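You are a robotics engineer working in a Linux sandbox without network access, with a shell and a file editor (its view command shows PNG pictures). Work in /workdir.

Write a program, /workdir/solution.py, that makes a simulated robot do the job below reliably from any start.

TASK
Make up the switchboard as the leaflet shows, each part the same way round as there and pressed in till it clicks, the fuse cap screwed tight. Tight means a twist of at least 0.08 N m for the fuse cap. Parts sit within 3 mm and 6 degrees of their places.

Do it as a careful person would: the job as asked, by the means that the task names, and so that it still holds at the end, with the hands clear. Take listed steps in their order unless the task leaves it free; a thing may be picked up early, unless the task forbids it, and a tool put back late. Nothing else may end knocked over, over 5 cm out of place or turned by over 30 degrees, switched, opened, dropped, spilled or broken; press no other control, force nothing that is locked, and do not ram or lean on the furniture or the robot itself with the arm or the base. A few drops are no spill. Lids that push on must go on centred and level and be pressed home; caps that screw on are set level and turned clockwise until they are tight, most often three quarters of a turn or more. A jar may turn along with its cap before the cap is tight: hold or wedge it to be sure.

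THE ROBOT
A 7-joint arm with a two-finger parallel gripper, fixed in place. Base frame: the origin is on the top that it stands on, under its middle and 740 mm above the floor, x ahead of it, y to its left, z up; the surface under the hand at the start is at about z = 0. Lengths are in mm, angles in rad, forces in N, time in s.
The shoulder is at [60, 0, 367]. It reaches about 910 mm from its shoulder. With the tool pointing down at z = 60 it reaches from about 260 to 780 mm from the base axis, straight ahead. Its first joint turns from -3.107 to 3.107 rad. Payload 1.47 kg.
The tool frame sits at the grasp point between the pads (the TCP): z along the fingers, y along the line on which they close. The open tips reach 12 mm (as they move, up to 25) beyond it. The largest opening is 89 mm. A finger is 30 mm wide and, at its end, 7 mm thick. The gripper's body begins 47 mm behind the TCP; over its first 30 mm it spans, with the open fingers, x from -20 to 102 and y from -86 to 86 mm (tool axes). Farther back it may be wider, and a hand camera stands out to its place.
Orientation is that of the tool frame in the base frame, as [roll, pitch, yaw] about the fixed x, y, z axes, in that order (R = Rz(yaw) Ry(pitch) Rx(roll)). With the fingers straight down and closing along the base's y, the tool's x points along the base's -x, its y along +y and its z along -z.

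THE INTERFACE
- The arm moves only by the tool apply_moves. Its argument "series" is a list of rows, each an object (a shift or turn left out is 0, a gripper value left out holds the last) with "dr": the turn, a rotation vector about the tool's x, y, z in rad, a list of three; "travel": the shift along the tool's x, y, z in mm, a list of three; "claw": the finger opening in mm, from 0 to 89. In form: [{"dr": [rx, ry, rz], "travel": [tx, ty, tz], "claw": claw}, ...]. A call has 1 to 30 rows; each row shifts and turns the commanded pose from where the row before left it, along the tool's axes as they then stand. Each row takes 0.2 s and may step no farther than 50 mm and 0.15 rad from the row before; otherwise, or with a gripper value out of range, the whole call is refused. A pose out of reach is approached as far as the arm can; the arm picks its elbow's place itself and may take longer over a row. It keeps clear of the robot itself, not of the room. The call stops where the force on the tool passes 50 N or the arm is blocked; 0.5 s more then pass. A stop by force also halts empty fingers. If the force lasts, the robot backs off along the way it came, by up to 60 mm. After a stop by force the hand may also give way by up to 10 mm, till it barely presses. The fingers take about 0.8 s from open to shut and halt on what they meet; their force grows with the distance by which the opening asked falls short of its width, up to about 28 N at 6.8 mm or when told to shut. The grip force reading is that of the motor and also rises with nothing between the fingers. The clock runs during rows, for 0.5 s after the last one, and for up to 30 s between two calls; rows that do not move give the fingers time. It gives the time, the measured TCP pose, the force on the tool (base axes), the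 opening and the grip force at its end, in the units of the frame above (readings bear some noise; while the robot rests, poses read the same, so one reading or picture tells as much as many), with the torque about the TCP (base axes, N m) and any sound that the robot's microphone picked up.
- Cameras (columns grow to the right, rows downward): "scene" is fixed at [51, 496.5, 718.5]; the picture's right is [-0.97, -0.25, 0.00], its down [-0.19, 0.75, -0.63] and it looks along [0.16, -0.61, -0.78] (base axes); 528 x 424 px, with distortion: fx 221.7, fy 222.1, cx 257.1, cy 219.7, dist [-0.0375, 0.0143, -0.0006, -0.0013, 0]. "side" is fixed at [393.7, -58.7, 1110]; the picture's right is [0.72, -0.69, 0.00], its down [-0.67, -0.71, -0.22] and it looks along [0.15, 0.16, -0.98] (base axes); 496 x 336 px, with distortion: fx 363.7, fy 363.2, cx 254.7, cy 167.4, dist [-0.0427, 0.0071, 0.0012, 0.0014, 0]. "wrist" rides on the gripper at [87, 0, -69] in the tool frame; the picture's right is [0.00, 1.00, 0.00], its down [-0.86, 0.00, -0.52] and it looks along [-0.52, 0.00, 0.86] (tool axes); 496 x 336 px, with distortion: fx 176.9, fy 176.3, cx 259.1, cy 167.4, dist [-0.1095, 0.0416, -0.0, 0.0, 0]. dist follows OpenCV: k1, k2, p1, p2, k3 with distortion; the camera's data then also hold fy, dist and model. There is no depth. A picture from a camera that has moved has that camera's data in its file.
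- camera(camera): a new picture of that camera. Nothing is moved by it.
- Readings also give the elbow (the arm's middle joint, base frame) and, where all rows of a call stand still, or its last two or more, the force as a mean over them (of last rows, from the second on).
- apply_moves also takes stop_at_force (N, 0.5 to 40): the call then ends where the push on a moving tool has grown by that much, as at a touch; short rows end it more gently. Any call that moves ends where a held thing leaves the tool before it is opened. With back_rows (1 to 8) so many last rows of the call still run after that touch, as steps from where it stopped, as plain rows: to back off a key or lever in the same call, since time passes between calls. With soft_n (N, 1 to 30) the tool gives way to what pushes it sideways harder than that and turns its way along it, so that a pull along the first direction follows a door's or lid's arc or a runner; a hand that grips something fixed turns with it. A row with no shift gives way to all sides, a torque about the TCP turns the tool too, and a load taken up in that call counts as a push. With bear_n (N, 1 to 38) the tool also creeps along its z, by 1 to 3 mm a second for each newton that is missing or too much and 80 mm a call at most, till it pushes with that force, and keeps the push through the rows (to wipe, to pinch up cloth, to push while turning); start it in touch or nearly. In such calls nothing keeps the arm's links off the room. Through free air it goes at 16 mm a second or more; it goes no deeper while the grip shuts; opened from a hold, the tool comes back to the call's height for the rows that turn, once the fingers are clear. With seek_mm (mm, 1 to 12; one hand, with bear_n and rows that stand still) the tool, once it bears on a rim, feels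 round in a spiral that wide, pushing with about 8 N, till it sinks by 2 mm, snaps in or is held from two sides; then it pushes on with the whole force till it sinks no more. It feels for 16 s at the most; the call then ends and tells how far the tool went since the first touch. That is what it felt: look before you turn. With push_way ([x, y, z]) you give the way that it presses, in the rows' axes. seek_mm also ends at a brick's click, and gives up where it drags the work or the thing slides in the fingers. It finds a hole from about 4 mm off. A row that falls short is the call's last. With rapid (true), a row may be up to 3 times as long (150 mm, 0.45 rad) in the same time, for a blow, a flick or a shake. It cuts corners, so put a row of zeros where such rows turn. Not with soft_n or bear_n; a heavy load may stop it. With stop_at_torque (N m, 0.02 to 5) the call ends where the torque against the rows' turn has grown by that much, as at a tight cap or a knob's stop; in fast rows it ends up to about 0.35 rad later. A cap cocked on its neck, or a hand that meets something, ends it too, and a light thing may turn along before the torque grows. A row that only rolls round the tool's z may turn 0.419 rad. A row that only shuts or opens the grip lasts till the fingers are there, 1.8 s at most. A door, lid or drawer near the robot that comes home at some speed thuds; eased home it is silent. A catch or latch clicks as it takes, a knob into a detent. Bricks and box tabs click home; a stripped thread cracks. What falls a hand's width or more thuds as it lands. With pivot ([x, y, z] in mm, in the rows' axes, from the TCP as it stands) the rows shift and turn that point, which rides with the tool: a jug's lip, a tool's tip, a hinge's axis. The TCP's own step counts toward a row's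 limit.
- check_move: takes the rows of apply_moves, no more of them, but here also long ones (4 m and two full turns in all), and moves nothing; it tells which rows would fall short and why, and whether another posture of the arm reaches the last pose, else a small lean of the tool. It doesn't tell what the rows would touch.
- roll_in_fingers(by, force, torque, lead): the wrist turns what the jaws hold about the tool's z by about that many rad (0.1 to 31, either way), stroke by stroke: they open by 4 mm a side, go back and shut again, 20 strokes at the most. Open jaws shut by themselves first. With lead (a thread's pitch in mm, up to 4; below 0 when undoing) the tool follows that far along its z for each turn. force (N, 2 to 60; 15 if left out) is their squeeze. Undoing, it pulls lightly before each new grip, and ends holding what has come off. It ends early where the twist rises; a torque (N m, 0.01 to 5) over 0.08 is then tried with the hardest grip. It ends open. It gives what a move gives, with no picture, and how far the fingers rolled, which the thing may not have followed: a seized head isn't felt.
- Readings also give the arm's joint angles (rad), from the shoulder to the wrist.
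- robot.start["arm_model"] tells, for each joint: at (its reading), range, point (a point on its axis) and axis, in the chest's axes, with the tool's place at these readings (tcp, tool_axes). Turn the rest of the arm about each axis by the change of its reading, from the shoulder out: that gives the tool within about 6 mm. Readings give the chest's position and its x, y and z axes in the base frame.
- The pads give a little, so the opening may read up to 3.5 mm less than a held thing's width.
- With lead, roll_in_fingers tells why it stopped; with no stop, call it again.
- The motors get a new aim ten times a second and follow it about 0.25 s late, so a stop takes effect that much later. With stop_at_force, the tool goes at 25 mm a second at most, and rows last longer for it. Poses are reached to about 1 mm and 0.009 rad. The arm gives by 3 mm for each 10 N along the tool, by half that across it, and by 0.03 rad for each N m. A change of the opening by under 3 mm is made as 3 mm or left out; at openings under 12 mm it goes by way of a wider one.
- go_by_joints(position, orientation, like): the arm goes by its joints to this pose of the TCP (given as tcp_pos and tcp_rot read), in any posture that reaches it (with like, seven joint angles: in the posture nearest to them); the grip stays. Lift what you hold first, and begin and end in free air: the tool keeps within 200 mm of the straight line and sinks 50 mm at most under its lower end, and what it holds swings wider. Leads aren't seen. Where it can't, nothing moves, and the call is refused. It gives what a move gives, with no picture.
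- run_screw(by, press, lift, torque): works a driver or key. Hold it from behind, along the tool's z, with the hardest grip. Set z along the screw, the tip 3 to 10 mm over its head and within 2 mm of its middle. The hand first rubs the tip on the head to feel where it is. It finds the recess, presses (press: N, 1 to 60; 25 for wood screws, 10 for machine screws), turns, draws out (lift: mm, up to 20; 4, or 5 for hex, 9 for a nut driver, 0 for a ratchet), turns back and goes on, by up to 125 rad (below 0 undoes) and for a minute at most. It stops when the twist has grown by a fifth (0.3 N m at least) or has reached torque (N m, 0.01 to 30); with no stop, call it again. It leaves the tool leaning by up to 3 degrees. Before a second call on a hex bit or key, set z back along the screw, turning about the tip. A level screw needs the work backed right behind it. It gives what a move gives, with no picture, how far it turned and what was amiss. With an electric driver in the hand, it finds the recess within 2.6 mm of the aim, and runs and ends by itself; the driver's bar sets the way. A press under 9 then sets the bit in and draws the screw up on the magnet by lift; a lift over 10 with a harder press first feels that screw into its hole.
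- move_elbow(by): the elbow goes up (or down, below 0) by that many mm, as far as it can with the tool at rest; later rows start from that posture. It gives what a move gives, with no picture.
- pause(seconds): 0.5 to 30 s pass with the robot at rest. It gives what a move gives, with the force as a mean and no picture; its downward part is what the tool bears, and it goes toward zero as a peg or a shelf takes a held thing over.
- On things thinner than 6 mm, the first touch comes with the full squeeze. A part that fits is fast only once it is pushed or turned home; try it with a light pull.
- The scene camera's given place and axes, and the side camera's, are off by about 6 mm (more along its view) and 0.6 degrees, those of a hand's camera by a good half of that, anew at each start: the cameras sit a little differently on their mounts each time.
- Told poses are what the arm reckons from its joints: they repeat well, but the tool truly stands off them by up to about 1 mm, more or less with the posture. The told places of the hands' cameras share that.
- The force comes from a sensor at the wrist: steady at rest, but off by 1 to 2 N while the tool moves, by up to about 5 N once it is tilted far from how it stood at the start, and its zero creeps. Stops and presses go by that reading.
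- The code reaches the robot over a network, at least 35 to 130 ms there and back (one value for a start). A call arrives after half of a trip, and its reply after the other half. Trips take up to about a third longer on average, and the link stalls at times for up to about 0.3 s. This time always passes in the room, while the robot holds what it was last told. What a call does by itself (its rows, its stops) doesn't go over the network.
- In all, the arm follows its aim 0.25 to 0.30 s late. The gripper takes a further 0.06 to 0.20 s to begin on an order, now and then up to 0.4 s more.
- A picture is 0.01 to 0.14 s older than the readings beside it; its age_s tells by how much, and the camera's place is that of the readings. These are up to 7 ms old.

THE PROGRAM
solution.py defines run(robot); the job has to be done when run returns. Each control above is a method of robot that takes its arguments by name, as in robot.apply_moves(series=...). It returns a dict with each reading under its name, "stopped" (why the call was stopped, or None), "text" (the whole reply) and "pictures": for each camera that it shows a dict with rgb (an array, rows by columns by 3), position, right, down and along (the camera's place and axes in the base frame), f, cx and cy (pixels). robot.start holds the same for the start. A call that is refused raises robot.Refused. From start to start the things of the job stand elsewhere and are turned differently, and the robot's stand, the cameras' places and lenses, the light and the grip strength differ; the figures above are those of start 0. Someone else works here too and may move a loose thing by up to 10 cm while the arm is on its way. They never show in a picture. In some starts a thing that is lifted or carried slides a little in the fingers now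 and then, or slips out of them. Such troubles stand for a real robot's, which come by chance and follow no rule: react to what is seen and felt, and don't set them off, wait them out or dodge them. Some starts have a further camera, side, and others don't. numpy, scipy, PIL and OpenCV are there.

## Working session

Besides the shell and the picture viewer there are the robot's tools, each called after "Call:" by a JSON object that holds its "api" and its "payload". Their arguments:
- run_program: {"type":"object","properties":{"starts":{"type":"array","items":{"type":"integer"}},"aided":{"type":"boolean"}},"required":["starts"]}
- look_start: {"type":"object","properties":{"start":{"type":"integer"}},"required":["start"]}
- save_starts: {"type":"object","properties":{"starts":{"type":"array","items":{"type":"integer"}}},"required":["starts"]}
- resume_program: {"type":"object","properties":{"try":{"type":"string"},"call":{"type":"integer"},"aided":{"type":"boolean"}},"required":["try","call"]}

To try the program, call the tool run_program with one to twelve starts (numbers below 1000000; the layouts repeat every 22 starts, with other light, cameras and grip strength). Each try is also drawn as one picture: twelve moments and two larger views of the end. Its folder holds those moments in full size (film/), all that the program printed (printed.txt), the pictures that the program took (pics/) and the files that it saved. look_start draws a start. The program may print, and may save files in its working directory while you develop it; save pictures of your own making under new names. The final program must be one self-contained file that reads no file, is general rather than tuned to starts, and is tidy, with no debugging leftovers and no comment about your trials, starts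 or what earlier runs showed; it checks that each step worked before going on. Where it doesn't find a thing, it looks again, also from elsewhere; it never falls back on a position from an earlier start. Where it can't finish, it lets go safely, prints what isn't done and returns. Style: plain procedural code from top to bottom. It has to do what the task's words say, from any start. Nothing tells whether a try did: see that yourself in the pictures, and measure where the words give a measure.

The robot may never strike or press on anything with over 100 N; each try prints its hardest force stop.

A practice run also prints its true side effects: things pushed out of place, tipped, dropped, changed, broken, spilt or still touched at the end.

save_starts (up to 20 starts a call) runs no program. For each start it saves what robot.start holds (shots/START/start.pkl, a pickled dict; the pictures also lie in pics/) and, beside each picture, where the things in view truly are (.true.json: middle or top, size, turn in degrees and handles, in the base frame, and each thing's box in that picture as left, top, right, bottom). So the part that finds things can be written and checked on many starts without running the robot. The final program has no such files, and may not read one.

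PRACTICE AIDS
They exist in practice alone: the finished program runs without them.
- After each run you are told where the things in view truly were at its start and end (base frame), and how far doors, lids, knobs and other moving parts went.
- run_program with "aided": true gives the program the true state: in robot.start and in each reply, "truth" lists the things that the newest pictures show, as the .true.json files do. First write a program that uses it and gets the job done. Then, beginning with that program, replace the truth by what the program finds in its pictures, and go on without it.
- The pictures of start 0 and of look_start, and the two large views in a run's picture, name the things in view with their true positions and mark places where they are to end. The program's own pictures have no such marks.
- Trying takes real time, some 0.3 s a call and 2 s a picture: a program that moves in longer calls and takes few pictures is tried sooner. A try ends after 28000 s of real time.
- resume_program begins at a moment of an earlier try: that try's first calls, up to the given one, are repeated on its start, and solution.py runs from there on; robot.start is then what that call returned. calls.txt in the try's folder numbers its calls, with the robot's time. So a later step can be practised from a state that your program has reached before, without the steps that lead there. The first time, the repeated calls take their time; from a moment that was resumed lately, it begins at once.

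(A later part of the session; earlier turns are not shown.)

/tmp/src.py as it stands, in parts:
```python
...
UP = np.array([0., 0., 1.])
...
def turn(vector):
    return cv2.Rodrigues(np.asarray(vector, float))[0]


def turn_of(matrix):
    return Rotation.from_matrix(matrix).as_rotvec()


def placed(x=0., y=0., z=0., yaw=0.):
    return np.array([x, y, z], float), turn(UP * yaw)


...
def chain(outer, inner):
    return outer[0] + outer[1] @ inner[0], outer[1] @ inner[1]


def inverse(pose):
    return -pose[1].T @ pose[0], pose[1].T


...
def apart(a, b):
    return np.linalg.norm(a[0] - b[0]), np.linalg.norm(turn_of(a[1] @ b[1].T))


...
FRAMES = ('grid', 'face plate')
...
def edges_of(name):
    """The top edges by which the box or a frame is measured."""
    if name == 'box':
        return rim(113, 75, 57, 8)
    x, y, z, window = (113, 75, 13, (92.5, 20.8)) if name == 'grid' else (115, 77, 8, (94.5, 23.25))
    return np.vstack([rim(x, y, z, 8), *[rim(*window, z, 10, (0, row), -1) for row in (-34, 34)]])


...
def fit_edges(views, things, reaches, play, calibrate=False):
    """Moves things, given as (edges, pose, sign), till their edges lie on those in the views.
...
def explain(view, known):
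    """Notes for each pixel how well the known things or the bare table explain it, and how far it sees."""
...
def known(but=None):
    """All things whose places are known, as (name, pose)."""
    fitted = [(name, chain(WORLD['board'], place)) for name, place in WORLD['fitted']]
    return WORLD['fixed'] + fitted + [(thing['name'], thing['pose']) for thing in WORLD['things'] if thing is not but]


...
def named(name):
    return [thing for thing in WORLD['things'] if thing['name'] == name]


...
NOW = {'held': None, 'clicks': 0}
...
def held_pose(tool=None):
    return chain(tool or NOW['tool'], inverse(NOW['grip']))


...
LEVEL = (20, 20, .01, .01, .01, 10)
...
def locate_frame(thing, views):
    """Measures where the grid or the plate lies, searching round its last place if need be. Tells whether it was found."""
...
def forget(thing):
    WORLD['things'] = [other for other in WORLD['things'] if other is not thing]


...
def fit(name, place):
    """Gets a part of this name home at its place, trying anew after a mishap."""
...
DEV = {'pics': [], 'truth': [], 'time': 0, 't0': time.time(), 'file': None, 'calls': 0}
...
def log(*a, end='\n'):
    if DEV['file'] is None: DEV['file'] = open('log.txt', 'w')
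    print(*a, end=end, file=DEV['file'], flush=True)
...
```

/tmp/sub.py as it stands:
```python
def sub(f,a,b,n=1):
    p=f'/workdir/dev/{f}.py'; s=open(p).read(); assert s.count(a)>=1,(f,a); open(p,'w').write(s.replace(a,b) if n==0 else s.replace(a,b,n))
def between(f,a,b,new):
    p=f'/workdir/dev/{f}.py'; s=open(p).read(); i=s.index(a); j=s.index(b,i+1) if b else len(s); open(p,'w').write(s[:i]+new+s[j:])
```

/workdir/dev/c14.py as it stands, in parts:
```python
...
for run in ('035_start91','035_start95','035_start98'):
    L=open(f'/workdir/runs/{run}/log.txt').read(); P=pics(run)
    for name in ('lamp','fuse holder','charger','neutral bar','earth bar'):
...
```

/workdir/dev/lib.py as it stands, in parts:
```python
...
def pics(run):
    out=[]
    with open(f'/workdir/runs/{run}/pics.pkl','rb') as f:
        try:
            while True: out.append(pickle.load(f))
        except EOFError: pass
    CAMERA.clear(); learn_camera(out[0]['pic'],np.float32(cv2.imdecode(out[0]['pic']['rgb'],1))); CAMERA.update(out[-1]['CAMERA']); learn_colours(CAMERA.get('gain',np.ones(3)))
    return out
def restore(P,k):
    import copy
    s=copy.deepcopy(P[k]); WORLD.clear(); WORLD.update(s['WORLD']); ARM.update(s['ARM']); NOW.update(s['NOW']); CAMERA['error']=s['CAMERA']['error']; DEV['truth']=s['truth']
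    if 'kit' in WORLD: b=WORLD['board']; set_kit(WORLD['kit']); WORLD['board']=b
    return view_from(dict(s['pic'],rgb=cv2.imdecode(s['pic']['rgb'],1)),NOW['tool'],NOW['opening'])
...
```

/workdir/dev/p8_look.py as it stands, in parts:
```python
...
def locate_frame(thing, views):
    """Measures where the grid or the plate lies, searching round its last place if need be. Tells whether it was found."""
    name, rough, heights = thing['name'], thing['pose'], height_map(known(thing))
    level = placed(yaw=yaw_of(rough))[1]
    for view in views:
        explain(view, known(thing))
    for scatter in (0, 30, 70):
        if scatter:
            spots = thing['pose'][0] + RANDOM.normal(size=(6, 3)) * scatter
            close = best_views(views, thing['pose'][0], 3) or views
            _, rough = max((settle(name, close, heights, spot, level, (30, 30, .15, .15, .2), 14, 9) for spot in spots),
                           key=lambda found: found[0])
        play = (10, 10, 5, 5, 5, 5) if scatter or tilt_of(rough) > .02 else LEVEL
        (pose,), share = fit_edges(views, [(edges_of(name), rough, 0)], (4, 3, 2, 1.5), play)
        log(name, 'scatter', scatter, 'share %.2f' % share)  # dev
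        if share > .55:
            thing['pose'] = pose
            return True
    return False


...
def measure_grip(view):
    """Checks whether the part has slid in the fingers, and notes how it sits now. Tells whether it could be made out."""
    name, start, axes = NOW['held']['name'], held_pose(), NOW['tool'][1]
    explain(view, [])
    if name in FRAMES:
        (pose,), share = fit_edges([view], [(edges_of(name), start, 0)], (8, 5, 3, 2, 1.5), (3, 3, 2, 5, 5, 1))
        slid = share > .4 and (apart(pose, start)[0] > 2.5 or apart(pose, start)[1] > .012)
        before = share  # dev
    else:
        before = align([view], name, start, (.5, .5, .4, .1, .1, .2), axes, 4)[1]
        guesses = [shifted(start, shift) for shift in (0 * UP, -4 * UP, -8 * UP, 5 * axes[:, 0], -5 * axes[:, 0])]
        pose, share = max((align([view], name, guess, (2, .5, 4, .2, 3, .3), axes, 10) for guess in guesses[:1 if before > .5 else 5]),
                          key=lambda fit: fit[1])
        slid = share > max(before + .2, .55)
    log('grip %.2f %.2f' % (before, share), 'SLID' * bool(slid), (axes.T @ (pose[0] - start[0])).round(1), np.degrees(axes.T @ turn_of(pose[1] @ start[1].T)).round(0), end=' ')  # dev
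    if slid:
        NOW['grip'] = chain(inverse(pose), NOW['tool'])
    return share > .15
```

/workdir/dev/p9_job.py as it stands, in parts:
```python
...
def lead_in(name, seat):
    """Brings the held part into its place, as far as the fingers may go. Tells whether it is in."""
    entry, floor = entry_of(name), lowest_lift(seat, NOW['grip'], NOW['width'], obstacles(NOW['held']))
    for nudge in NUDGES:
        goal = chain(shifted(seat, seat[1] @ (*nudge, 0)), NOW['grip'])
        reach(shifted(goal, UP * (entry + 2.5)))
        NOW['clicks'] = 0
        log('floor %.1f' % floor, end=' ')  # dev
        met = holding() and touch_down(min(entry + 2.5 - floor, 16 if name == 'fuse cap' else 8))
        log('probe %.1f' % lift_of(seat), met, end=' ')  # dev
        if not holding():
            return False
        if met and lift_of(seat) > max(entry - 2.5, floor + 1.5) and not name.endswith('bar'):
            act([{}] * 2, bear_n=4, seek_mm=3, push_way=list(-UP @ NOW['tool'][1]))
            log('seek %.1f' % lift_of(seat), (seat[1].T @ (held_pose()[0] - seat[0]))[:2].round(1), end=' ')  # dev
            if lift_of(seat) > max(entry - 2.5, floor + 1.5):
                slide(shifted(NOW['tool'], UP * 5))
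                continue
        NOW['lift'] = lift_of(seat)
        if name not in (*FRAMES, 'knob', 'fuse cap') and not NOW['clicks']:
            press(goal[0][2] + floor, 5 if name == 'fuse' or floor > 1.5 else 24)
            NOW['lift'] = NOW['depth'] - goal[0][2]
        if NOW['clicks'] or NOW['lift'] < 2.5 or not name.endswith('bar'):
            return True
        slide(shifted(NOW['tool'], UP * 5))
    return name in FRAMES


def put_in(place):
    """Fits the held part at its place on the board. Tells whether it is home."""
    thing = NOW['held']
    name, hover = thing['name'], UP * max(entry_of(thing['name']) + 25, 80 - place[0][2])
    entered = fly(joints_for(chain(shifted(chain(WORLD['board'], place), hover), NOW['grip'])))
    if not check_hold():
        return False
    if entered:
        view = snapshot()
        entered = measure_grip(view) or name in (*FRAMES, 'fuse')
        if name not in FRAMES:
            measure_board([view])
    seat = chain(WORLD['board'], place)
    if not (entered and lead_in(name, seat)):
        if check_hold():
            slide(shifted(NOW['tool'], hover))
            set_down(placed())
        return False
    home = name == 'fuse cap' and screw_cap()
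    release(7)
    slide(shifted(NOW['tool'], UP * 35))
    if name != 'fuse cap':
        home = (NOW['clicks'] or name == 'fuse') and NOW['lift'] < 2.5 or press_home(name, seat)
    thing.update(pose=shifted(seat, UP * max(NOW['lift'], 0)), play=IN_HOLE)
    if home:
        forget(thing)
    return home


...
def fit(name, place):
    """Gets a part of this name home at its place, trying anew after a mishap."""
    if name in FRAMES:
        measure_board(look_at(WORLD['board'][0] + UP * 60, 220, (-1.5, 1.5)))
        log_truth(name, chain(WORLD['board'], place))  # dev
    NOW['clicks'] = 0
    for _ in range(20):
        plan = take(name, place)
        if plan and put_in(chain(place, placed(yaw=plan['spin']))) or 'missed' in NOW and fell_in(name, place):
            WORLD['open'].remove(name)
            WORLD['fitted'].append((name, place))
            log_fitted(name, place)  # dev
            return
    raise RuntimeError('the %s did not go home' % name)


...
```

```bash
cd /workdir; cat dev/p6_grips.py | sed -n 1,180p
```

```text
# ---------------------------------------------------------------- choosing grips

STANDOFF = 50
SLIDES = np.array([(side, 0, depth) for side in range(-14, 15, 2) for depth in np.arange(-7, 13, 1.25)])


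def size_of(name):
    """The size of the piece by which a part is gripped."""
    return np.ptp(corners_of(SHAPES[name][0]), axis=0)


def grip_at(width, yaw, x, y, tips, lean=0.):
    """A grip from above, the fingertips at that height: the tool's pose on the part, and the width."""
    axes = turn((0, lean, 0)) @ down(yaw)
    return (np.array([x, y, tips]) - axes[:, 2] * fingertip(width), axes), width


def fitting_grips(name):
    """The grips in which a part can be fitted, each after its cost."""
    width, ends = size_of(name)[1], (0, np.pi)
    if name == 'grid':
        return [*[(1 + row / 34 + tips / 5, *grip_at(50, yaw + np.pi / 2, 0, row, tips)) for yaw in ends for row in (-34, 34) for tips in (-2, 3)],
                *[(3, *grip_at(width, yaw, 70, 0, 3)) for yaw in ends]]
    if name == 'face plate':
        return [(abs(x) / 150 + 5 * abs(lean), *grip_at(width, yaw, x, 0, 2 + 15 * abs(lean), lean))
                for yaw in ends for x in (-67, 0, 67) for lean in (0, -.12, .12, -.24, .24)]
    if name.endswith('bar'):
        return [(abs(x) / 10, *grip_at(width, yaw, x, 0, 5)) for yaw in ends for x in (0, -8, 8)]
    if name in ROUND:
        slanted = [(1, *grip_at(width, yaw, 15 * np.cos(lean) - 1.2, 0, 31 - 2 / np.tan(lean) - 15 * np.sin(lean), lean))
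                   for yaw in ends for lean in (.65, .8, .95, 1.1) if name == 'fuse']
        return [(0, *grip_at(width, yaw, 0, 0, 25 if name == 'fuse' else 4)) for yaw in np.arange(12) * np.pi / 6] + slanted
    return [(abs(x) / 20 + (tips - 22) / 3, *grip_at(width, yaw, x, 0, tips)) for yaw in ends for x in (0, 5, -5) for tips in (17, 24.5)]


def lowest_lift(place, grip, width, others):
    """How far above its place a held part must stay, for the hand to clear what is there."""
    lifts = np.arange(-1.5, 20, .5)
    room = np.minimum(*[gaps(hand(chain(place, grip), opening), others, np.outer(lifts, UP)) for opening in (width - 1.5, width + 7)])
    return lifts[room > .4].min(initial=99)


def room_for(thing, tool, width, others, shifts):
    """For each shift of a grip: how much room the fingers have at their best opening, and that opening."""
    own, openings = solids([(thing['name'], thing['pose'])]), np.minimum(width + np.array([6, 10, 17, 28]), min(3 * width + 6, 88))
    outer, roomy, inner = (np.array([gaps(hand(tool, opening + extra), boxes, shifts) for opening in openings])
                           for extra, boxes in ((0, others), (6, others), (0, own)))
    rooms = np.minimum(outer, inner - 1).round(1)
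    best = np.minimum(rooms, roomy.round(1)).clip(None, 6).argmax(0)
    return np.minimum(rooms.max(0), gaps(hand(tool, width), others, shifts) + .5), openings[best]


def way_in(thing, tool, width, part, others, least=1.3):
    """How the hand gets to a grip and away with the part: a plan with its cost, or None."""
    (room,), (opening,) = room_for(thing, tool, width, others, np.zeros((1, 3)))
    joints = joints_for(tool) if room > least else None
    for way in (UP - tool[1][:, 2], -tool[1][:, 2]) if joints is not None else ():
        way = way / np.linalg.norm(way)
        hover = joints_for(shifted(tool, way * STANDOFF), joints)
        path = np.outer((0, 10, 20, 35, STANDOFF), way)
        hand_gaps, part_gaps = (gaps(ours, others, path) for ours in (hand(tool, opening), solids([(thing['name'], part)])))
        if hover is None or abs(hover - joints).max() > .6 or gap(np.vstack([forearm(joints), forearm(hover)]), others) < 8:
            continue
        if hand_gaps.min() > least - .5 and part_gaps.min() > min(part_gaps[0], 0) - .5:
            tried = sum(distance < 10 and angle < .7 for distance, angle in (apart(tool, old) for old in thing.get('tried', [])))
            cost = .3 * max(4 - room, 0) + 2 * tried + 3 * max(.8 - joints[3], joints[3] - 2.95, 0)
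            return {'cost': cost, 'tool': tool, 'width': width, 'opening': opening, 'way': way, 'hover': hover}
    return None


def fitting_plan(thing, place):
    """The best way to pick a part up so that it can be fitted at once, or None."""
    name, others, plans = thing['name'], obstacles(thing), []
    poses = [thing['pose']] if name in FRAMES or tilt_of(thing['pose']) < .06 else []
    if name == 'fuse':
        ends = [chain(thing['pose'], end) for end in look_alikes(name)]
        poses = [chain(pose, placed(yaw=np.arctan2(pose[1][2, 1], pose[1][2, 0]))) for pose in ends]
    for pose, (cost, grip, width) in itertools.product(poses, fitting_grips(name)):
        plan = way_in(thing, chain(pose, grip), width, pose, others, .3 if name == 'fuse' else 1.3)
        for spin in same_turns(name)[::2 if name in ROUND else 1] if plan else ():
            goal = chain(WORLD['board'], chain(place, placed(yaw=spin)))
            if name in ROUND and not cost and abs(chain(goal, grip)[1][:, 0] @ WORLD['board'][1][:, 0]) < .95:
                continue
            joints = joints_for(chain(shifted(goal, UP * 20), grip))
            if joints is not None and gap(forearm(joints), others, 25) > 20:
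                extra = .25 * lowest_lift(goal, grip, width, others) + .1 * abs(joints[6]) + .1 * abs(plan['hover'][6])
                plans.append({**plan, 'cost': plan['cost'] + cost + extra, 'grip': grip, 'spin': spin})
    return min((plan for plan in plans if plan['cost'] < 12), key=lambda plan: plan['cost'], default=None)


def approaches(thing):
    """The ways to come at a part: cost, the tool's axes on the part, width, and the turn that closing gives the part."""
    name, upward, ways = thing['name'], thing['pose'][1][2], []
    size = size_of(name)
    closings, skews = list(zip(np.eye(3)[:2], size)), (0, -.2, .2, -.4, .4)
    if name in ROUND and abs(upward[2]) > .8:
        closings, skews = [(axes[0], size[0]) for axes in spins(np.arange(12) * np.pi / 12)], (0,)
    elif name in ROUND:
        closings = [(np.cross(upward, UP) / np.hypot(*upward[:2]), size[0]), (UP, size[2])][:1 if name == 'fuse' else 2]
    for (closing, width), sign, lean, skew in itertools.product(closings, (1, -1), np.arange(-7, 8) * .16, skews):
        if abs(closing @ upward) < .87 and width < 65:
            along = (closing @ upward) * closing - upward
            along = turn(closing * lean) @ along / np.linalg.norm(along)
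            ways.append((along @ upward + 1 + 2.5 * abs(skew), np.c_[np.cross(sign * closing, along), sign * closing, along], width, skew))
    return sorted(ways, key=lambda way: way[0])


def hold_costs(name, axes):
    """For each slide of the fingertips from the middle of a part: a cost that grows as the pads cover less of it."""
    size = size_of(name) * np.where(abs(axes[:, 1]) > .9, 0, 1)
    if name in ROUND and not axes[2, 1]:
        size = size * UP
    patch = (np.array(list(itertools.product(*[spread(length, 1) for length in size]))) - .5) * size @ axes
    inside = np.minimum(15 - abs(patch[:, 0] - SLIDES[:, :1]), SLIDES[:, 2:] - patch[:, 2])
    covered = ((inside + .5) / 6.5).clip(0, 1).sum(1)
    return 4 / np.sqrt(covered + 1e-3) + .01 * np.hypot(SLIDES[:, 0], SLIDES[:, 2] - 9)


def rests_for(name, axes):
    """The ways in which a part may be let go over flat ground, as (cost, pose over the origin)."""
    rests, closing = [], axes[:, 1]
    lies = RESTS[:5] if name not in ROUND or closing[2] else [RESTS[0], turn(closing * np.pi / 2), turn(-closing * np.pi / 2)]
    for k, lie in enumerate(lies):
        tool = lie @ axes
        for tip in (0, .1, .2, .35, .5)[:1 if k else 0 if name == 'fuse' else 5 if name in ROUND else 3] if abs(tool[2, 1]) < .1 and tool[2, 2] < .2 else ():
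            rotation = turn(-tool[:, 1] * tip * np.sign(tool[2, 0])) @ lie
            position = -rotation @ centre_of(name) * (1, 1, 0) - UP * (corners_in(name) @ rotation[2]).min()
            rests.append((4 * (k > 0) + 2 * tip + (1 + rotation[2] @ axes[:, 2]) / 2, (position, rotation)))
    return rests


def free_spots(thing):
    """Flat, clear places at an easy reach, the handiest first."""
    heights, spots = height_map(known(thing)), []
    patch = np.c_[np.mgrid[-44:45:4, -44:45:4].reshape(2, -1).T, np.zeros(23 * 23)]
    patch = patch[np.linalg.norm(patch, axis=1) < 45]
    for x, y in itertools.product(range(-380, 381, 20), (-230, -200, -165, -68, -30, 10, 130)):
        spot = carry(WORLD['kit'], (x, y, 0))
        ground, reach = ground_under(heights, spot + patch), bearing(spot)[1]
        if np.ptp(ground) < .5 and ground[0] < 13 and 330 < reach < 620:
            cost = abs(reach - 460) + .3 * np.linalg.norm(spot - thing['pose'][0]) + .2 * (ground_under(heights, spot + 2 * patch) > 20).sum()
            spots.append((cost, spot + UP * ground[0]))
    return [spot for _, spot in sorted(spots, key=lambda spot: spot[0])]


def set_down_plan(thing, grip, width, rest, spots, others, least=1.3):
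    """Where a held part can be set down in this rest, with the hand turned much as it took it: a plan, or None."""
    taken = chain(thing['pose'], grip)
    heading = yaw_of(taken) - bearing(taken[0])[0] - yaw_of(chain(rest, grip))
    for spin, spot in itertools.product((0, .6, -.6, 1.2, -1.2, 1.9, -1.9, 2.6, -2.6), spots[:6]):
        part = chain(placed(*spot, bearing(spot)[0] + heading + spin), rest)
        plan = way_in({'name': thing['name'], 'pose': part}, chain(part, grip), width, part, others, least)
        if plan and plan['cost'] < 2 / least ** 2 and plan['hover'][5] > -.6:
            return {**plan, 'part': part, 'ground': spot[2]}
    return None


def staging_plan(thing):
    """The best way to pick a part up so that it can be set down handier, upright if that can be, or None."""
    name, others, spots, best = thing['name'], obstacles(thing), free_spots(thing), {'cost': 14}
    middle, table = middle_of(thing), solids([('table', placed())])
    for cost, axes, width, skew in approaches(thing):
        costs = cost + hold_costs(name, axes)
        grip = corners_of(SHAPES[name][0]).mean(0) - axes[:, 2] * fingertip(width), axes
        part = chain((middle, turn(UP * skew)), shifted(thing['pose'], -middle))
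        tool, rests = chain(part, grip), rests_for(name, axes)
        if not rests or costs.min() + min(extra for extra, _ in rests) > best['cost'] - .1 or joints_for(tool) is None:
            continue
        room, _ = room_for(thing, tool, width, others, SLIDES @ tool[1].T)
        for extra, rest in rests if room.max() > 1.3 else ():
            low = chain(rest, grip)
            clear = gaps(hand(low, width), table, SLIDES @ low[1].T) > 2.5
            totals = np.where(clear & (room > 1.3), costs + extra + .3 * (4 - room).clip(0), 99)
            k = totals.argmin()
            slid = shifted(grip, axes @ SLIDES[k])
            plan = way_in(thing, chain(part, slid), width, part, others) if totals[k] < best['cost'] else None
            if plan and plan['cost'] + costs[k] + extra < best['cost'] and set_down_plan(thing, slid, width, rest, spots, others):
                best = {**plan, 'cost': plan['cost'] + costs[k] + extra, 'grip': slid, 'rest': rest}
    return best if 'rest' in best else None
```

```bash
cd /workdir; cp -r dev /tmp/dev_bak10; cat /tmp/sub.py; cat > dev/c16.py <<'EOF'
from lib import *
import re
def old(view):
    name,start=NOW['held']['name'],held_pose()
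    (pose,), share = fit_edges([view], [(edges_of(name), start, 0)], (8, 5, 3, 2, 1.5), (3, 3, 2, 5, 5, 1))
    return pose,share
def new(view):
    name,start,tool=NOW['held']['name'],held_pose(),NOW['tool']
    closing=abs(tool[1][:,1]@start[1])>.7
    out=[]
    before=fit_edges([view], [(edges_of(name), start, 0)], (2,1.5), (.3,.3,.3,.1,.1,.1))[1]
    for tip in (0,-.04,.04,-.08,.08,-.14,.14):
        g=chain(chain(tool,(0*UP,turn((0,tip,0)))),inverse(NOW['grip']))
        (pose,), share = fit_edges([view], [(edges_of(name), g, 0)], (5, 3, 2, 1.5), np.r_[np.where(closing,.05,2),np.where(closing,3,.05)])
        out.append((share,pose,tip))
    return before,out
for run in sorted(glob.glob('/workdir/runs/03[3456]_*')):
    txt=open(run+'/log.txt').read()
    ks=[int(m.group(1)) for part in re.split('\n== ',txt) if part.startswith(('2 grid','15 face')) for m in re.finditer(r'#(\d+) grip',part)]
    if not ks: continue
    P=pics(os.path.basename(run))
    for k in ks:
        v=restore(P,k); explain(v,[]); start=held_pose(); axes=NOW['tool'][1]
        f=lambda p:'%s %s'%((axes.T@(p[0]-start[0])).round(1),np.degrees(axes.T@turn_of(p[1]@start[1].T)).round(1))
        p,s=old(v); b,out=new(v); best=max(out,key=lambda o:o[0]-.3*abs(o[2]))
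        print(run[-12:],NOW['held']['name'][:4],'old %.2f %s'%(s,f(p)),'| before %.2f new %.2f %s'%(b,best[0],f(best[1])),' '.join('%.2f'%o[0] for o in out),flush=True)
EOF
cd dev; export OMP_NUM_THREADS=1 OPENBLAS_NUM_THREADS=1; time python3 c16.py
```

```text
def sub(f,a,b,n=1):
    p=f'/workdir/dev/{f}.py'; s=open(p).read(); assert s.count(a)>=1,(f,a); open(p,'w').write(s.replace(a,b) if n==0 else s.replace(a,b,n))
def between(f,a,b,new):
    p=f'/workdir/dev/{f}.py'; s=open(p).read(); i=s.index(a); j=s.index(b,i+1) if b else len(s); open(p,'w').write(s[:i]+new+s[j:])
/033_start78 grid old 0.56 [-0.5  0.8 -1. ] [ 0.4  0.2 -0. ] | before 0.34 new 0.58 [-0.5  0.  -1. ] [-0.   0.3 -0. ] 0.58 0.57 0.58 0.28 0.57 0.40 0.34
/033_start78 face old 0.92 [ 0.6  0.2 -1.7] [ 0.2 -0.1  0. ] | before 0.74 new 0.96 [ 0.1 -0.  -3.3] [ 0.  -1.3 -0. ] 0.88 0.96 0.78 0.86 0.79 0.65 0.84
/033_start79 grid old 0.58 [-0.8  0.2 -0.4] [-0.   0.3 -0. ] | before 0.72 new 0.58 [-0.7  0.  -0.4] [-0.   0.3  0. ] 0.54 0.49 0.56 0.55 0.58 0.22 0.56
/033_start79 face old 0.73 [ 0.   1.  -0.4] [0.1 0.1 0.2] | before 0.68 new 0.56 [-0.8  0.   0.6] [ 0.  -0.1  0. ] 0.54 0.56 0.49 0.34 0.51 0.27 0.30
/033_start82 grid old 0.52 [-0.8  0.3 -0.9] [-0.   0.6  0.2] | before 0.46 new 0.60 [-0.4  0.  -0.9] [-0.   0.1 -0. ] 0.45 0.54 0.60 0.26 0.58 0.31 0.54
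/033_start82 face old 0.78 [-0.9  0.4 -0.1] [0.  0.  0.3] | before 0.72 new 0.61 [ 0.8  0.  -0.4] [-0.   0.3 -0. ] 0.60 0.61 0.61 0.38 0.35 0.23 0.27
/033_start86 grid old 0.59 [-0.1  0.2 -0.6] [-0.1  0.3  0.1] | before 0.65 new 0.64 [-0.2 -0.  -0.5] [ 0.  -0.1 -0. ] 0.62 0.64 0.57 0.38 0.54 0.21 0.43
/033_start86 face old 0.84 [-0.9  0.6  0.3] [ 0.   0.1 -0. ] | before 0.82 new 0.40 [-0.2  0.  -0.1] [-0.   0.4 -0. ] 0.38 0.33 0.40 0.34 0.40 0.24 0.26
/034_start88 grid old 0.57 [-0.1 -0.4 -0.3] [-0.1  0.6  0.2] | before 0.49 new 0.59 [ 0.1 -0.  -0.4] [ 0.   0.5 -0. ] 0.59 0.53 0.59 0.37 0.37 0.34 0.45
/034_start88 face old 0.52 [-2.2 -0.1  3.1] [-0.3 -1.9 -0.2] | before 0.40 new 0.67 [-0.7  0.   6. ] [-0.  -4.2 -0. ] 0.31 0.65 0.30 0.67 0.28 0.39 0.24
/034_start89 grid old 0.61 [-0.7 -0.1  0.2] [-0.3  0.5  0.1] | before 0.62 new 0.45 [-0.7  0.   0.4] [0.  0.3 0. ] 0.43 0.45 0.45 0.35 0.43 0.17 0.33
/034_start89 face old 0.87 [-0.2 -0.1  0.3] [ 0.   0.2 -0.1] | before 0.89 new 0.89 [-0.3 -0.   0.3] [ 0.   0.2 -0. ] 0.87 0.89 0.85 0.25 0.33 0.21 0.17
035_start122 grid old 0.62 [-0.4  0.2  0. ] [0.1 0.3 0.1] | before 0.61 new 0.63 [-0.3  0.  -0. ] [-0.   0.3  0. ] 0.63 0.58 0.64 0.39 0.45 0.35 0.44
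035_start122 face old 0.98 [-0.4  0.3 -0.2] [ 0.  -0.3  0.1] | before 0.97 new 0.87 [-0.2  0.  -0.1] [-0.  -0.1  0. ] 0.87 0.83 0.79 0.69 0.71 0.54 0.77
035_start128 grid old 0.77 [ 0.1 -0.3 -0.3] [-0.1  0.2  0.1] | before 0.76 new 0.76 [ 0.1 -0.  -0.3] [0.  0.2 0. ] 0.76 0.75 0.73 0.32 0.27 0.33 0.42
035_start128 face old 0.92 [-0.4 -0.2 -0.2] [0.  0.3 0.1] | before 0.85 new 0.76 [-0.7 -0.  -0.2] [0.  0.1 0. ] 0.72 0.76 0.70 0.32 0.48 0.24 0.20
/035_start90 grid old 0.47 [-0.3  0.  -0.1] [0.2 0.3 0.4] | before 0.64 new 0.67 [ 0.1  0.  -0.3] [-0.   0.3  0. ] 0.61 0.60 0.61 0.58 0.67 0.37 0.29
/035_start90 face old 0.74 [-0.   0.4 -0.4] [-0.   0.3 -0. ] | before 0.73 new 0.51 [-0.   0.  -0.6] [-0.   0.6 -0. ] 0.51 0.37 0.51 0.34 0.40 0.24 0.24
/035_start91 grid old 0.75 [-0.6 -0.  -0.5] [-0.   0.4  0.1] | before 0.64 new 0.74 [-0.6  0.  -0.5] [-0.   0.5  0. ] 0.72 0.64 0.74 0.37 0.58 0.31 0.50
/035_start91 face old 0.74 [-0.   0.5  0. ] [0.1 0.1 0.1] | before 0.75 new 0.63 [-0.   0.  -0.1] [-0.   0.4 -0. ] 0.63 0.62 0.62 0.38 0.39 0.34 0.30
/035_start92 grid old 0.80 [-0.8 -0.3  2.1] [ 0.1 -3.   0.1] | before 0.38 new 0.70 [-0.7 -0.   2.2] [ 0.  -2.8  0. ] 0.70 0.68 0.39 0.68 0.59 0.35 0.36
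/035_start92 face old 0.85 [-0.3  0.5 -0.2] [ 0.   0.1 -0. ] | before 0.77 new 0.55 [-0.3  0.1 -0.4] [-0.   0.2 -0. ] 0.55 0.55 0.54 0.37 0.40 0.38 0.22
/035_start93 grid old 0.57 [-0.3  0.6 -0.4] [0.3 0.7 0.1] | before 0.51 new 0.62 [ 0.1  0.  -0.7] [-0.   0.3 -0. ] 0.62 0.43 0.42 0.52 0.55 0.31 0.54
/035_start93 face old 0.79 [-0.2 -0.1 -0.2] [-0.   0.   0.1] | before 0.77 new 0.80 [-0.2 -0.  -0.2] [0. 0. 0.] 0.80 0.78 0.80 0.31 0.54 0.29 0.20
/035_start94 grid old 0.56 [-0.2  0.7 -0.7] [-0.1  0.3  0.2] | before 0.57 new 0.67 [ 0.1  0.  -1.1] [-0.   0.7 -0. ] 0.61 0.53 0.67 0.47 0.59 0.38 0.61
/035_start94 face old 0.74 [-0.5 -0.3 -0.7] [-0.2  0.1  0.3] | before 0.69 new 0.60 [ 0.  -0.  -0.8] [ 0.  -0.1  0. ] 0.60 0.60 0.61 0.38 0.49 0.30 0.27
/035_start95 grid old 0.70 [-0.3  1.  -0.5] [-0.3  0.5  0. ] | before 0.59 new 0.61 [-0.4 -0.  -0.4] [-0.   0.7 -0. ] 0.49 0.48 0.61 0.43 0.54 0.31 0.57
/035_start95 face old 0.74 [-0.8  0.5 -0.1] [0.  0.1 0.2] | before 0.70 new 0.64 [-0.5  0.   0.2] [ 0.  -0.2  0. ] 0.50 0.64 0.54 0.35 0.47 0.34 0.30
/035_start96 grid old 0.70 [-0.2 -0.3 -0.7] [0.  0.3 0.1] | before 0.68 new 0.67 [-0.1 -0.  -0.6] [0.  0.4 0. ] 0.67 0.68 0.67 0.46 0.66 0.15 0.68
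/035_start96 face old 0.75 [-0.3  0.7 -0. ] [0.2 0.1 0.2] | before 0.73 new 0.57 [-0.2  0.   0.2] [-0.  -0.1 -0. ] 0.57 0.58 0.48 0.30 0.36 0.26 0.21
/035_start97 grid old 0.77 [-0.6  0.2 -1.2] [-0.2  0.3 -0. ] | before 0.53 new 0.65 [-0.6  0.  -1. ] [-0.  0. -0.] 0.65 0.47 0.64 0.39 0.56 0.30 0.55
/035_start97 face old 0.76 [ 0.4  0.4 -0.2] [0.2 0.2 0.1] | before 0.76 new 0.67 [ 0.3  0.  -0.3] [-0.   0.3  0. ] 0.67 0.68 0.64 0.41 0.59 0.33 0.28
/035_start98 grid old 0.57 [-0.9  1.3 -0.5] [-0.1  0.9  0.3] | before 0.50 new 0.64 [-1.   0.   0.2] [0. 0. 0.] 0.64 0.63 0.52 0.36 0.55 0.33 0.41
/035_start98 face old 0.75 [-0.5  0.4 -0.4] [0.  0.1 0.2] | before 0.74 new 0.65 [-0.3 -0.  -0.1] [ 0.  -0.2 -0. ] 0.63 0.65 0.62 0.41 0.63 0.34 0.30
/035_start99 grid old 0.50 [-0.4  0.7 -0.6] [0.3 0.5 0.2] | before 0.53 new 0.56 [-0.1 -0.  -0.6] [ 0.   0.2 -0. ] 0.47 0.43 0.56 0.42 0.55 0.36 0.49
/035_start99 face old 0.70 [-0.   0.1 -0.2] [-0.1  0.  -0. ] | before 0.70 new 0.70 [ 0.   0.  -0.3] [-0.   0.2 -0. ] 0.70 0.69 0.71 0.38 0.30 0.28 0.22
036_start123 grid old 0.69 [-0.2  0.6 -0.8] [0.  0.4 0. ] | before 0.62 new 0.63 [-0.2  0.  -0.6] [-0.   0.1  0. ] 0.63 0.63 0.63 0.27 0.63 0.41 0.51
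036_start123 face old 0.75 [-0.4  0.1 -0.5] [0.1 0.2 0.1] | before 0.75 new 0.75 [-0.3 -0.  -0.5] [0.  0.2 0. ] 0.75 0.75 0.76 0.36 0.44 0.31 0.22
036_start124 grid old 0.56 [-1.   1.1  1.7] [-0.2 -2.1  0.1] | before 0.25 new 0.64 [-1.2 -0.   2.7] [ 0.  -2.8  0. ] 0.35 0.62 0.60 0.64 0.41 0.25 0.34
036_start124 face old 0.76 [-0.3 -0.1  0. ] [0.  0.1 0. ] | before 0.78 new 0.82 [-0.1 -0.  -0. ] [0.  0.1 0. ] 0.82 0.80 0.80 0.34 0.28 0.29 0.24
036_start125 grid old 0.77 [-0.2 -0.2 -1.1] [ 0.1  0.4 -0. ] | before 0.70 new 0.68 [-0.2 -0.  -0.9] [0.  0.5 0. ] 0.68 0.66 0.69 0.38 0.36 0.24 0.63
036_start125 face old 0.79 [-0.3  0.9 -0.6] [0.  0.1 0. ] | before 0.46 new 0.52 [-1.2  0.   0.3] [-0.  0. -0.] 0.52 0.51 0.42 0.27 0.37 0.25 0.33
036_start126 grid old 0.67 [-0.1 -0.2 -0.5] [-0.3  0.3  0.1] | before 0.57 new 0.61 [-0.1  0.  -0.4] [0.  0.2 0. ] 0.59 0.61 0.59 0.41 0.59 0.22 0.43
036_start126 face old 0.75 [-1.1  1.  -0. ] [ 0.   0.1 -0.1] | before 0.64 new 0.53 [ 0.4  0.  -1.1] [ 0.   0.1 -0. ] 0.33 0.47 0.53 0.25 0.30 0.22 0.22
036_start127 grid old 0.51 [-0.4 -0.  -0.4] [0.1 0.4 0.1] | before 0.51 new 0.54 [-0.9 -0.   0.1] [ 0.  -2.3 -0. ] 0.51 0.51 0.51 0.54 0.51 0.33 0.41
036_start127 face old 0.74 [-0.8  0.8 -0.1] [ 0.   0.1 -0.1] | before 0.78 new 0.57 [-0.2 -0.   0.6] [0.  0.4 0. ] 0.57 0.56 0.42 0.33 0.29 0.24 0.21
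036_start129 grid old 0.51 [-0.1  0.1 -0.6] [0.2 0.4 0.2] | before 0.49 new 0.73 [ 0.3 -0.  -0.9] [ 0.  0. -0.] 0.51 0.73 0.47 0.53 0.57 0.41 0.57
036_start129 face old 0.76 [-0.7  0.2  0.1] [0.1 0.1 0.1] | before 0.81 new 0.71 [-0.7  0.  -0. ] [-0.   0.2  0. ] 0.71 0.71 0.70 0.41 0.25 0.32 0.22
036_start130 grid old 0.52 [-0.4  0.8 -0.7] [-0.1  0.7  0.3] | before 0.55 new 0.51 [-0.6 -0.  -0.1] [0. 0. 0.] 0.49 0.51 0.38 0.43 0.51 0.30 0.50
036_start131 grid old 0.64 [-0.1  0.2  0.4] [ 0.   0.3 -0.1] | before 0.69 new 0.65 [0.  0.  0.4] [-0.   0.1  0. ] 0.64 0.65 0.64 0.49 0.64 0.30 0.44
036_start131 face old 0.90 [ 0.1 -0.8 -0.7] [0.1 0.3 0.3] | before 0.48 new 0.48 [-2.   0.   0.3] [ 0.   0.6 -0. ] 0.48 0.47 0.35 0.27 0.23 0.16 0.22
036_start132 grid old 0.56 [-0.3  0.8  0. ] [-0.2  0.5  0.1] | before 0.47 new 0.63 [-0.5 -0.   0.7] [ 0. -0. -0.] 0.63 0.59 0.47 0.45 0.62 0.32 0.39
036_start132 face old 0.91 [-0.9  0.8  0. ] [0.1 0.2 0. ] | before 0.88 new 0.47 [-1.3  0.   0.8] [-0.   0.1 -0. ] 0.47 0.45 0.30 0.31 0.24 0.25 0.22
036_start133 grid old 0.77 [-0.7  0.5 -0.4] [-0.2  0.2  0. ] | before 0.69 new 0.74 [-0.7  0.  -0.1] [-0.  -0.2  0. ] 0.74 0.74 0.67 0.34 0.61 0.43 0.56
036_start133 face old 0.72 [-0.3 -0.1 -0.3] [0.1 0.1 0.2] | before 0.77 new 0.66 [ 0.4 -0.  -0.4] [ 0.  -0.1  0. ] 0.66 0.67 0.61 0.30 0.26 0.29 0.22
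036_start135 grid old 0.56 [-1.  -0.3  0.2] [-0.3  0.5  0.1] | before 0.66 new 0.68 [-0.4  0.  -0.1] [-0.  0.  0.] 0.68 0.63 0.68 0.53 0.62 0.20 0.52
036_start135 face old 0.74 [-0.2 -0.3 -0.4] [0.  0.2 0.1] | before 0.78 new 0.64 [ 0.2 -0.  -0.5] [ 0.   0.1 -0. ] 0.62 0.64 0.62 0.30 0.44 0.25 0.23
036_start144 grid old 0.65 [ -0.7 -10.    3.4] [ 0.1 -4.2 -0.1] | before 0.27 new 0.65 [-0.7  0.   3.5] [-0.  -4.2 -0. ] 0.65 0.50 0.29 0.66 0.25 0.36 0.39
real	0m17.511s
user	0m16.336s
sys	0m0.949s
```

```bash
cd /workdir/dev; export OMP_NUM_THREADS=1 OPENBLAS_NUM_THREADS=1; python3 - <<'EOF'
s=open('c16.py').read()
s=s.replace("(2,1.5), (.3,.3,.3,.1,.1,.1))","(3,2,1.5), (.5,.5,.5,.3,.3,.3))").replace("(0,-.04,.04,-.08,.08,-.14,.14)","(0,-.05,.05,-.1,.1)").replace("np.where(closing,.05,2),np.where(closing,3,.05)","np.where(closing,.3,2),np.where(closing,3,.3)")
s=s.replace("key=lambda o:o[0]-.3*abs(o[2])","key=lambda o:o[0]-2*apart(o[1],start)[1]")
s=s.replace("' '.join('%.2f'%o[0] for o in out)","'SLID'*bool(best[0]>b+.12 and (apart(best[1],start)[0]>2.5 or apart(best[1],start)[1]>.02))")
open('c16.py','w').write(s)
EOF
python3 c16.py | cut -c1-20,62-
```

```text
/033_start78 grid ol| before 0.58 new 0.63 [-0.7 -0.1 -0.4] [ 0.1 -0.5 -0.1] 
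/033_start78 face ol| before 0.73 new 0.96 [-0.  -0.  -3.6] [ 0.  -1.7 -0. ] SLID
/033_start79 grid ol| before 0.70 new 0.59 [-0.8  0.1 -0.4] [-0.1  0.2  0. ] 
/033_start79 face olefore 0.71 new 0.73 [-0.1  0.7 -0.5] [-0.1  0.2  0. ] 
/033_start82 grid ol| before 0.57 new 0.69 [-0.3  0.2 -1. ] [-0.1  0.3  0.1] 
/033_start82 face olefore 0.80 new 0.78 [-1.4  0.3 -0.1] [-0.  -0.1  0.1] 
/033_start86 grid ol| before 0.60 new 0.59 [-0.1  0.2 -0.6] [-0.1  0.2  0.1] 
/033_start86 face ol| before 0.83 new 0.75 [-1.1  0.5  0.3] [-0.1  0.  -0. ] 
/034_start88 grid ol| before 0.66 new 0.62 [ 0.1 -0.1 -0.4] [-0.   0.5 -0. ] 
/034_start88 face ol| before 0.36 new 0.81 [-0.6  0.2  6.1] [-0.  -4.2  0. ] SLID
/034_start89 grid ol| before 0.65 new 0.62 [-0.5  0.1  0.2] [-0.1  0.4  0. ] 
/034_start89 face ol| before 0.89 new 0.90 [-0.2 -0.1  0.3] [ 0.   0.2 -0. ] 
035_start122 grid olefore 0.62 new 0.64 [-0.3  0.   0. ] [0.  0.3 0. ] 
035_start122 face ol| before 0.98 new 0.98 [-0.4  0.2 -0.3] [-0.1 -0.3  0.1] 
035_start128 grid ol| before 0.77 new 0.78 [ 0.1 -0.1 -0.3] [0.1 0.1 0. ] 
035_start128 face olefore 0.88 new 0.92 [ 0.3 -0.2 -0.3] [0.1 0.3 0.1] 
/035_start90 grid olefore 0.64 new 0.62 [ 0.   0.  -0.3] [-0.   0.3  0. ] 
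/035_start90 face ol| before 0.74 new 0.72 [ 0.   0.4 -0.4] [-0.1  0.3 -0. ] 
/035_start91 grid ol| before 0.65 new 0.75 [-0.5  0.  -0.5] [-0.   0.4  0. ] 
/035_start91 face olefore 0.75 new 0.73 [-0.   0.3  0. ] [-0.   0.1  0.1] 
/035_start92 grid ol| before 0.31 new 0.83 [-0.7 -0.2  2.1] [ 0.1 -3.   0.1] SLID
/035_start92 face ol| before 0.80 new 0.81 [-0.3  0.4 -0.2] [-0.   0.1 -0. ] 
/035_start93 grid olefore 0.63 new 0.66 [ 0.2  0.1 -0.7] [-0.   0.3 -0. ] 
/035_start93 face ol| before 0.81 new 0.80 [-0.2 -0.  -0.2] [-0.  0.  0.] 
/035_start94 grid ol| before 0.61 new 0.73 [ 0.   0.4 -0.8] [-0.2  0.1 -0. ] 
/035_start94 face ol| before 0.79 new 0.80 [-0.4 -0.3 -1.1] [0.1 0.3 0. ] 
/035_start95 grid ol| before 0.61 new 0.62 [-0.3  0.3 -0.1] [-0.1  0.   0.1] 
/035_start95 face olefore 0.73 new 0.72 [-1.   0.4 -0.1] [-0.   0.1  0.1] 
/035_start96 grid olefore 0.75 new 0.73 [-0.1 -0.2 -0.7] [0.1 0.2 0.1] 
/035_start96 face olefore 0.75 new 0.75 [-0.3  0.5 -0.1] [-0.   0.1  0.1] 
/035_start97 grid ol| before 0.60 new 0.77 [-0.6  0.2 -1.2] [-0.1  0.2 -0. ] 
/035_start97 face olefore 0.75 new 0.73 [ 0.4  0.3 -0.2] [0.  0.2 0.1] 
/035_start98 grid ol| before 0.58 new 0.65 [-1.1 -0.   0.2] [ 0.1 -0.1  0.1] 
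/035_start98 face olefore 0.80 new 0.79 [-0.3  0.2 -0.7] [0.  0.3 0.1] 
/035_start99 grid olefore 0.59 new 0.65 [-0.1  0.1 -0.7] [-0.1  0.3 -0.1] 
/035_start99 face ol| before 0.70 new 0.70 [-1.4  0.1 -0.1] [-0.1  0.  -0. ] 
036_start123 grid olefore 0.62 new 0.70 [-0.2  0.2 -0.8] [-0.1  0.3  0. ] 
036_start123 face olefore 0.75 new 0.76 [-0.1  0.  -0.6] [0.  0.2 0. ] 
036_start124 grid ol| before 0.21 new 0.60 [-1.2  0.1  2.5] [-0.1 -2.6 -0. ] SLID
036_start124 face olefore 0.77 new 0.79 [-0.6 -0.1  0. ] [0.  0.1 0. ] 
036_start125 grid ol| before 0.78 new 0.77 [-0.2 -0.2 -1.1] [ 0.1  0.3 -0. ] 
036_start125 face olefore 0.75 new 0.72 [-0.3  0.7 -0.6] [-0.1  0.1  0. ] 
036_start126 grid ol| before 0.66 new 0.67 [-0.1  0.1 -0.3] [-0.1  0.6  0. ] 
036_start126 face ol| before 0.74 new 0.68 [-0.4  0.8 -0. ] [-0.1  0.1 -0.1] 
036_start127 grid olefore 0.56 new 0.53 [-0.4  0.1 -0.2] [-0.1  0.1  0.1] 
036_start127 face ol| before 0.74 new 0.78 [-0.6  0.7 -0.1] [-0.1  0.1 -0.1] 
036_start129 grid olefore 0.55 new 0.50 [-0.1 -0.  -0.6] [0.  0.5 0.1] 
036_start129 face olefore 0.79 new 0.74 [-0.6  0.2  0.1] [0.  0.1 0.1] 
036_start130 grid ol| before 0.52 new 0.69 [ 0.1  0.4 -0.9] [-0.3  0.5  0.1] 
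036_start131 grid ol| before 0.68 new 0.64 [-0.1  0.1  0.4] [-0.   0.2 -0. ] 
036_start131 face olefore 0.84 new 0.84 [ 0.7 -0.7 -0.7] [0.1 0.1 0.2] 
036_start132 grid ol| before 0.63 new 0.62 [-0.5 -0.1  0.7] [ 0.1 -0.2  0. ] 
036_start132 face olefore 0.89 new 0.88 [-0.6  0.6 -0.1] [-0.1  0.3 -0. ] 
036_start133 grid ol| before 0.72 new 0.71 [-0.7  0.1 -0.2] [-0.1 -0.1  0. ] 
036_start133 face olefore 0.78 new 0.80 [ 0.1 -0.1 -0.4] [0.1 0.1 0.1] 
036_start135 grid ol| before 0.74 new 0.72 [-0.4  0.1 -0.1] [-0.1  0.1  0.1] 
036_start135 face olefore 0.80 new 0.80 [ 0.  -0.3 -0.4] [0.  0.2 0.1] 
036_start144 grid ol1] | before 0.30 new 0.86 [-0.7  0.2  3.3] [-0.2 -4.2 -0. ] SLID
```

```bash
cd /workdir/dev; export OMP_NUM_THREADS=1 OPENBLAS_NUM_THREADS=1; python3 - <<'EOF'
exec(open('/tmp/sub.py').read())
sub('p8_look',"""        (pose,), share = fit_edges(views, [(edges_of(name), rough, 0)], (4, 3, 2, 1.5), play)
""","""        fits = [fit_edges(views, [(edges_of(name), chain(rough, placed(x, y)), 0)], (4, 3, 2, 1.5), play)
                for x, y in itertools.product(range(-15, 16, 5), (-7, 0, 7))]
        (pose,), share = max(fits, key=lambda fit: fit[1] - .004 * apart(fit[0][0], rough)[0])
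""")
between('p8_look',"""        (pose,), share = fit_edges([view], [(edges_of(name), start, 0)], (8, 5, 3, 2, 1.5)""","""    else:
        before = align""","""        before = fit_edges([view], [(edges_of(name), start, 0)], (3, 2, 1.5), (.5, .5, .5, .3, .3, .3))[1]
        closing = abs(axes[:, 1] @ start[1]) > .7
        play = np.r_[np.where(closing, .3, 2), np.where(closing, 3, .3)]
        guesses = [held_pose((NOW['tool'][0], axes @ turn((0, tip, 0)))) for tip in (0, -.05, .05, -.1, .1, -.17, .17)]
        (pose,), share = max((fit_edges([view], [(edges_of(name), guess, 0)], (5, 3, 2, 1.5), play) for guess in guesses),
                             key=lambda fit: fit[1] - 2 * apart(fit[0][0], start)[1])
        slid = share > before + .25
""")
sub('p9_job',"floor + 1.5) and not name.endswith('bar'):","floor + 1.5) and entry > 5:")
sub('p9_job',"""    if home:
        forget(thing)
    return home
""","""    if name in FRAMES and not (home and NOW['clicks']):
        NOW['missed'], home = seat, False
    if home:
        forget(thing)
    return home
""")
sub('p9_job',"for _ in range(20):","for _ in range(15):")
EOF
cat > c17.py <<'EOF'
from lib import *
import re
for run in sorted(glob.glob('/workdir/runs/03[456]_*')):
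    txt=open(run+'/log.txt').read()
    ks=[(int(m.group(1)),m.group(2)) for m in re.finditer(r'\n#(\d+) (grid|face plate) scatter',txt)]
    if not ks: continue
    P=pics(os.path.basename(run))
    for k,name in ks[:3]:
        v=restore(P,k); th=named(name)[0]; p0=th['pose']; explain(v,known(th))
        (p1,),s1=fit_edges([v],[(edges_of(name),p0,0)],(4,3,2,1.5),LEVEL)
        print(run[-12:],k,'single %.2f'%s1,chain(inverse(p0),p1)[0].round(1),end=' '); t=time.time()
        import io; DEV['file']=io.StringIO()
        locate_frame(th,[v]); print(DEV['file'].getvalue().strip(),chain(inverse(p0),th['pose'])[0].round(1),'%.1fs'%(time.time()-t),end=' | ')
        for off in ((9,0),(-12,3)):
            th['pose']=chain(p0,placed(*off)); locate_frame(th,[v]); print(chain(inverse(p0),th['pose'])[0][:2].round(1),end=' ')
        print(flush=True)
EOF
python3 c17.py
```

```text
(no output)
```

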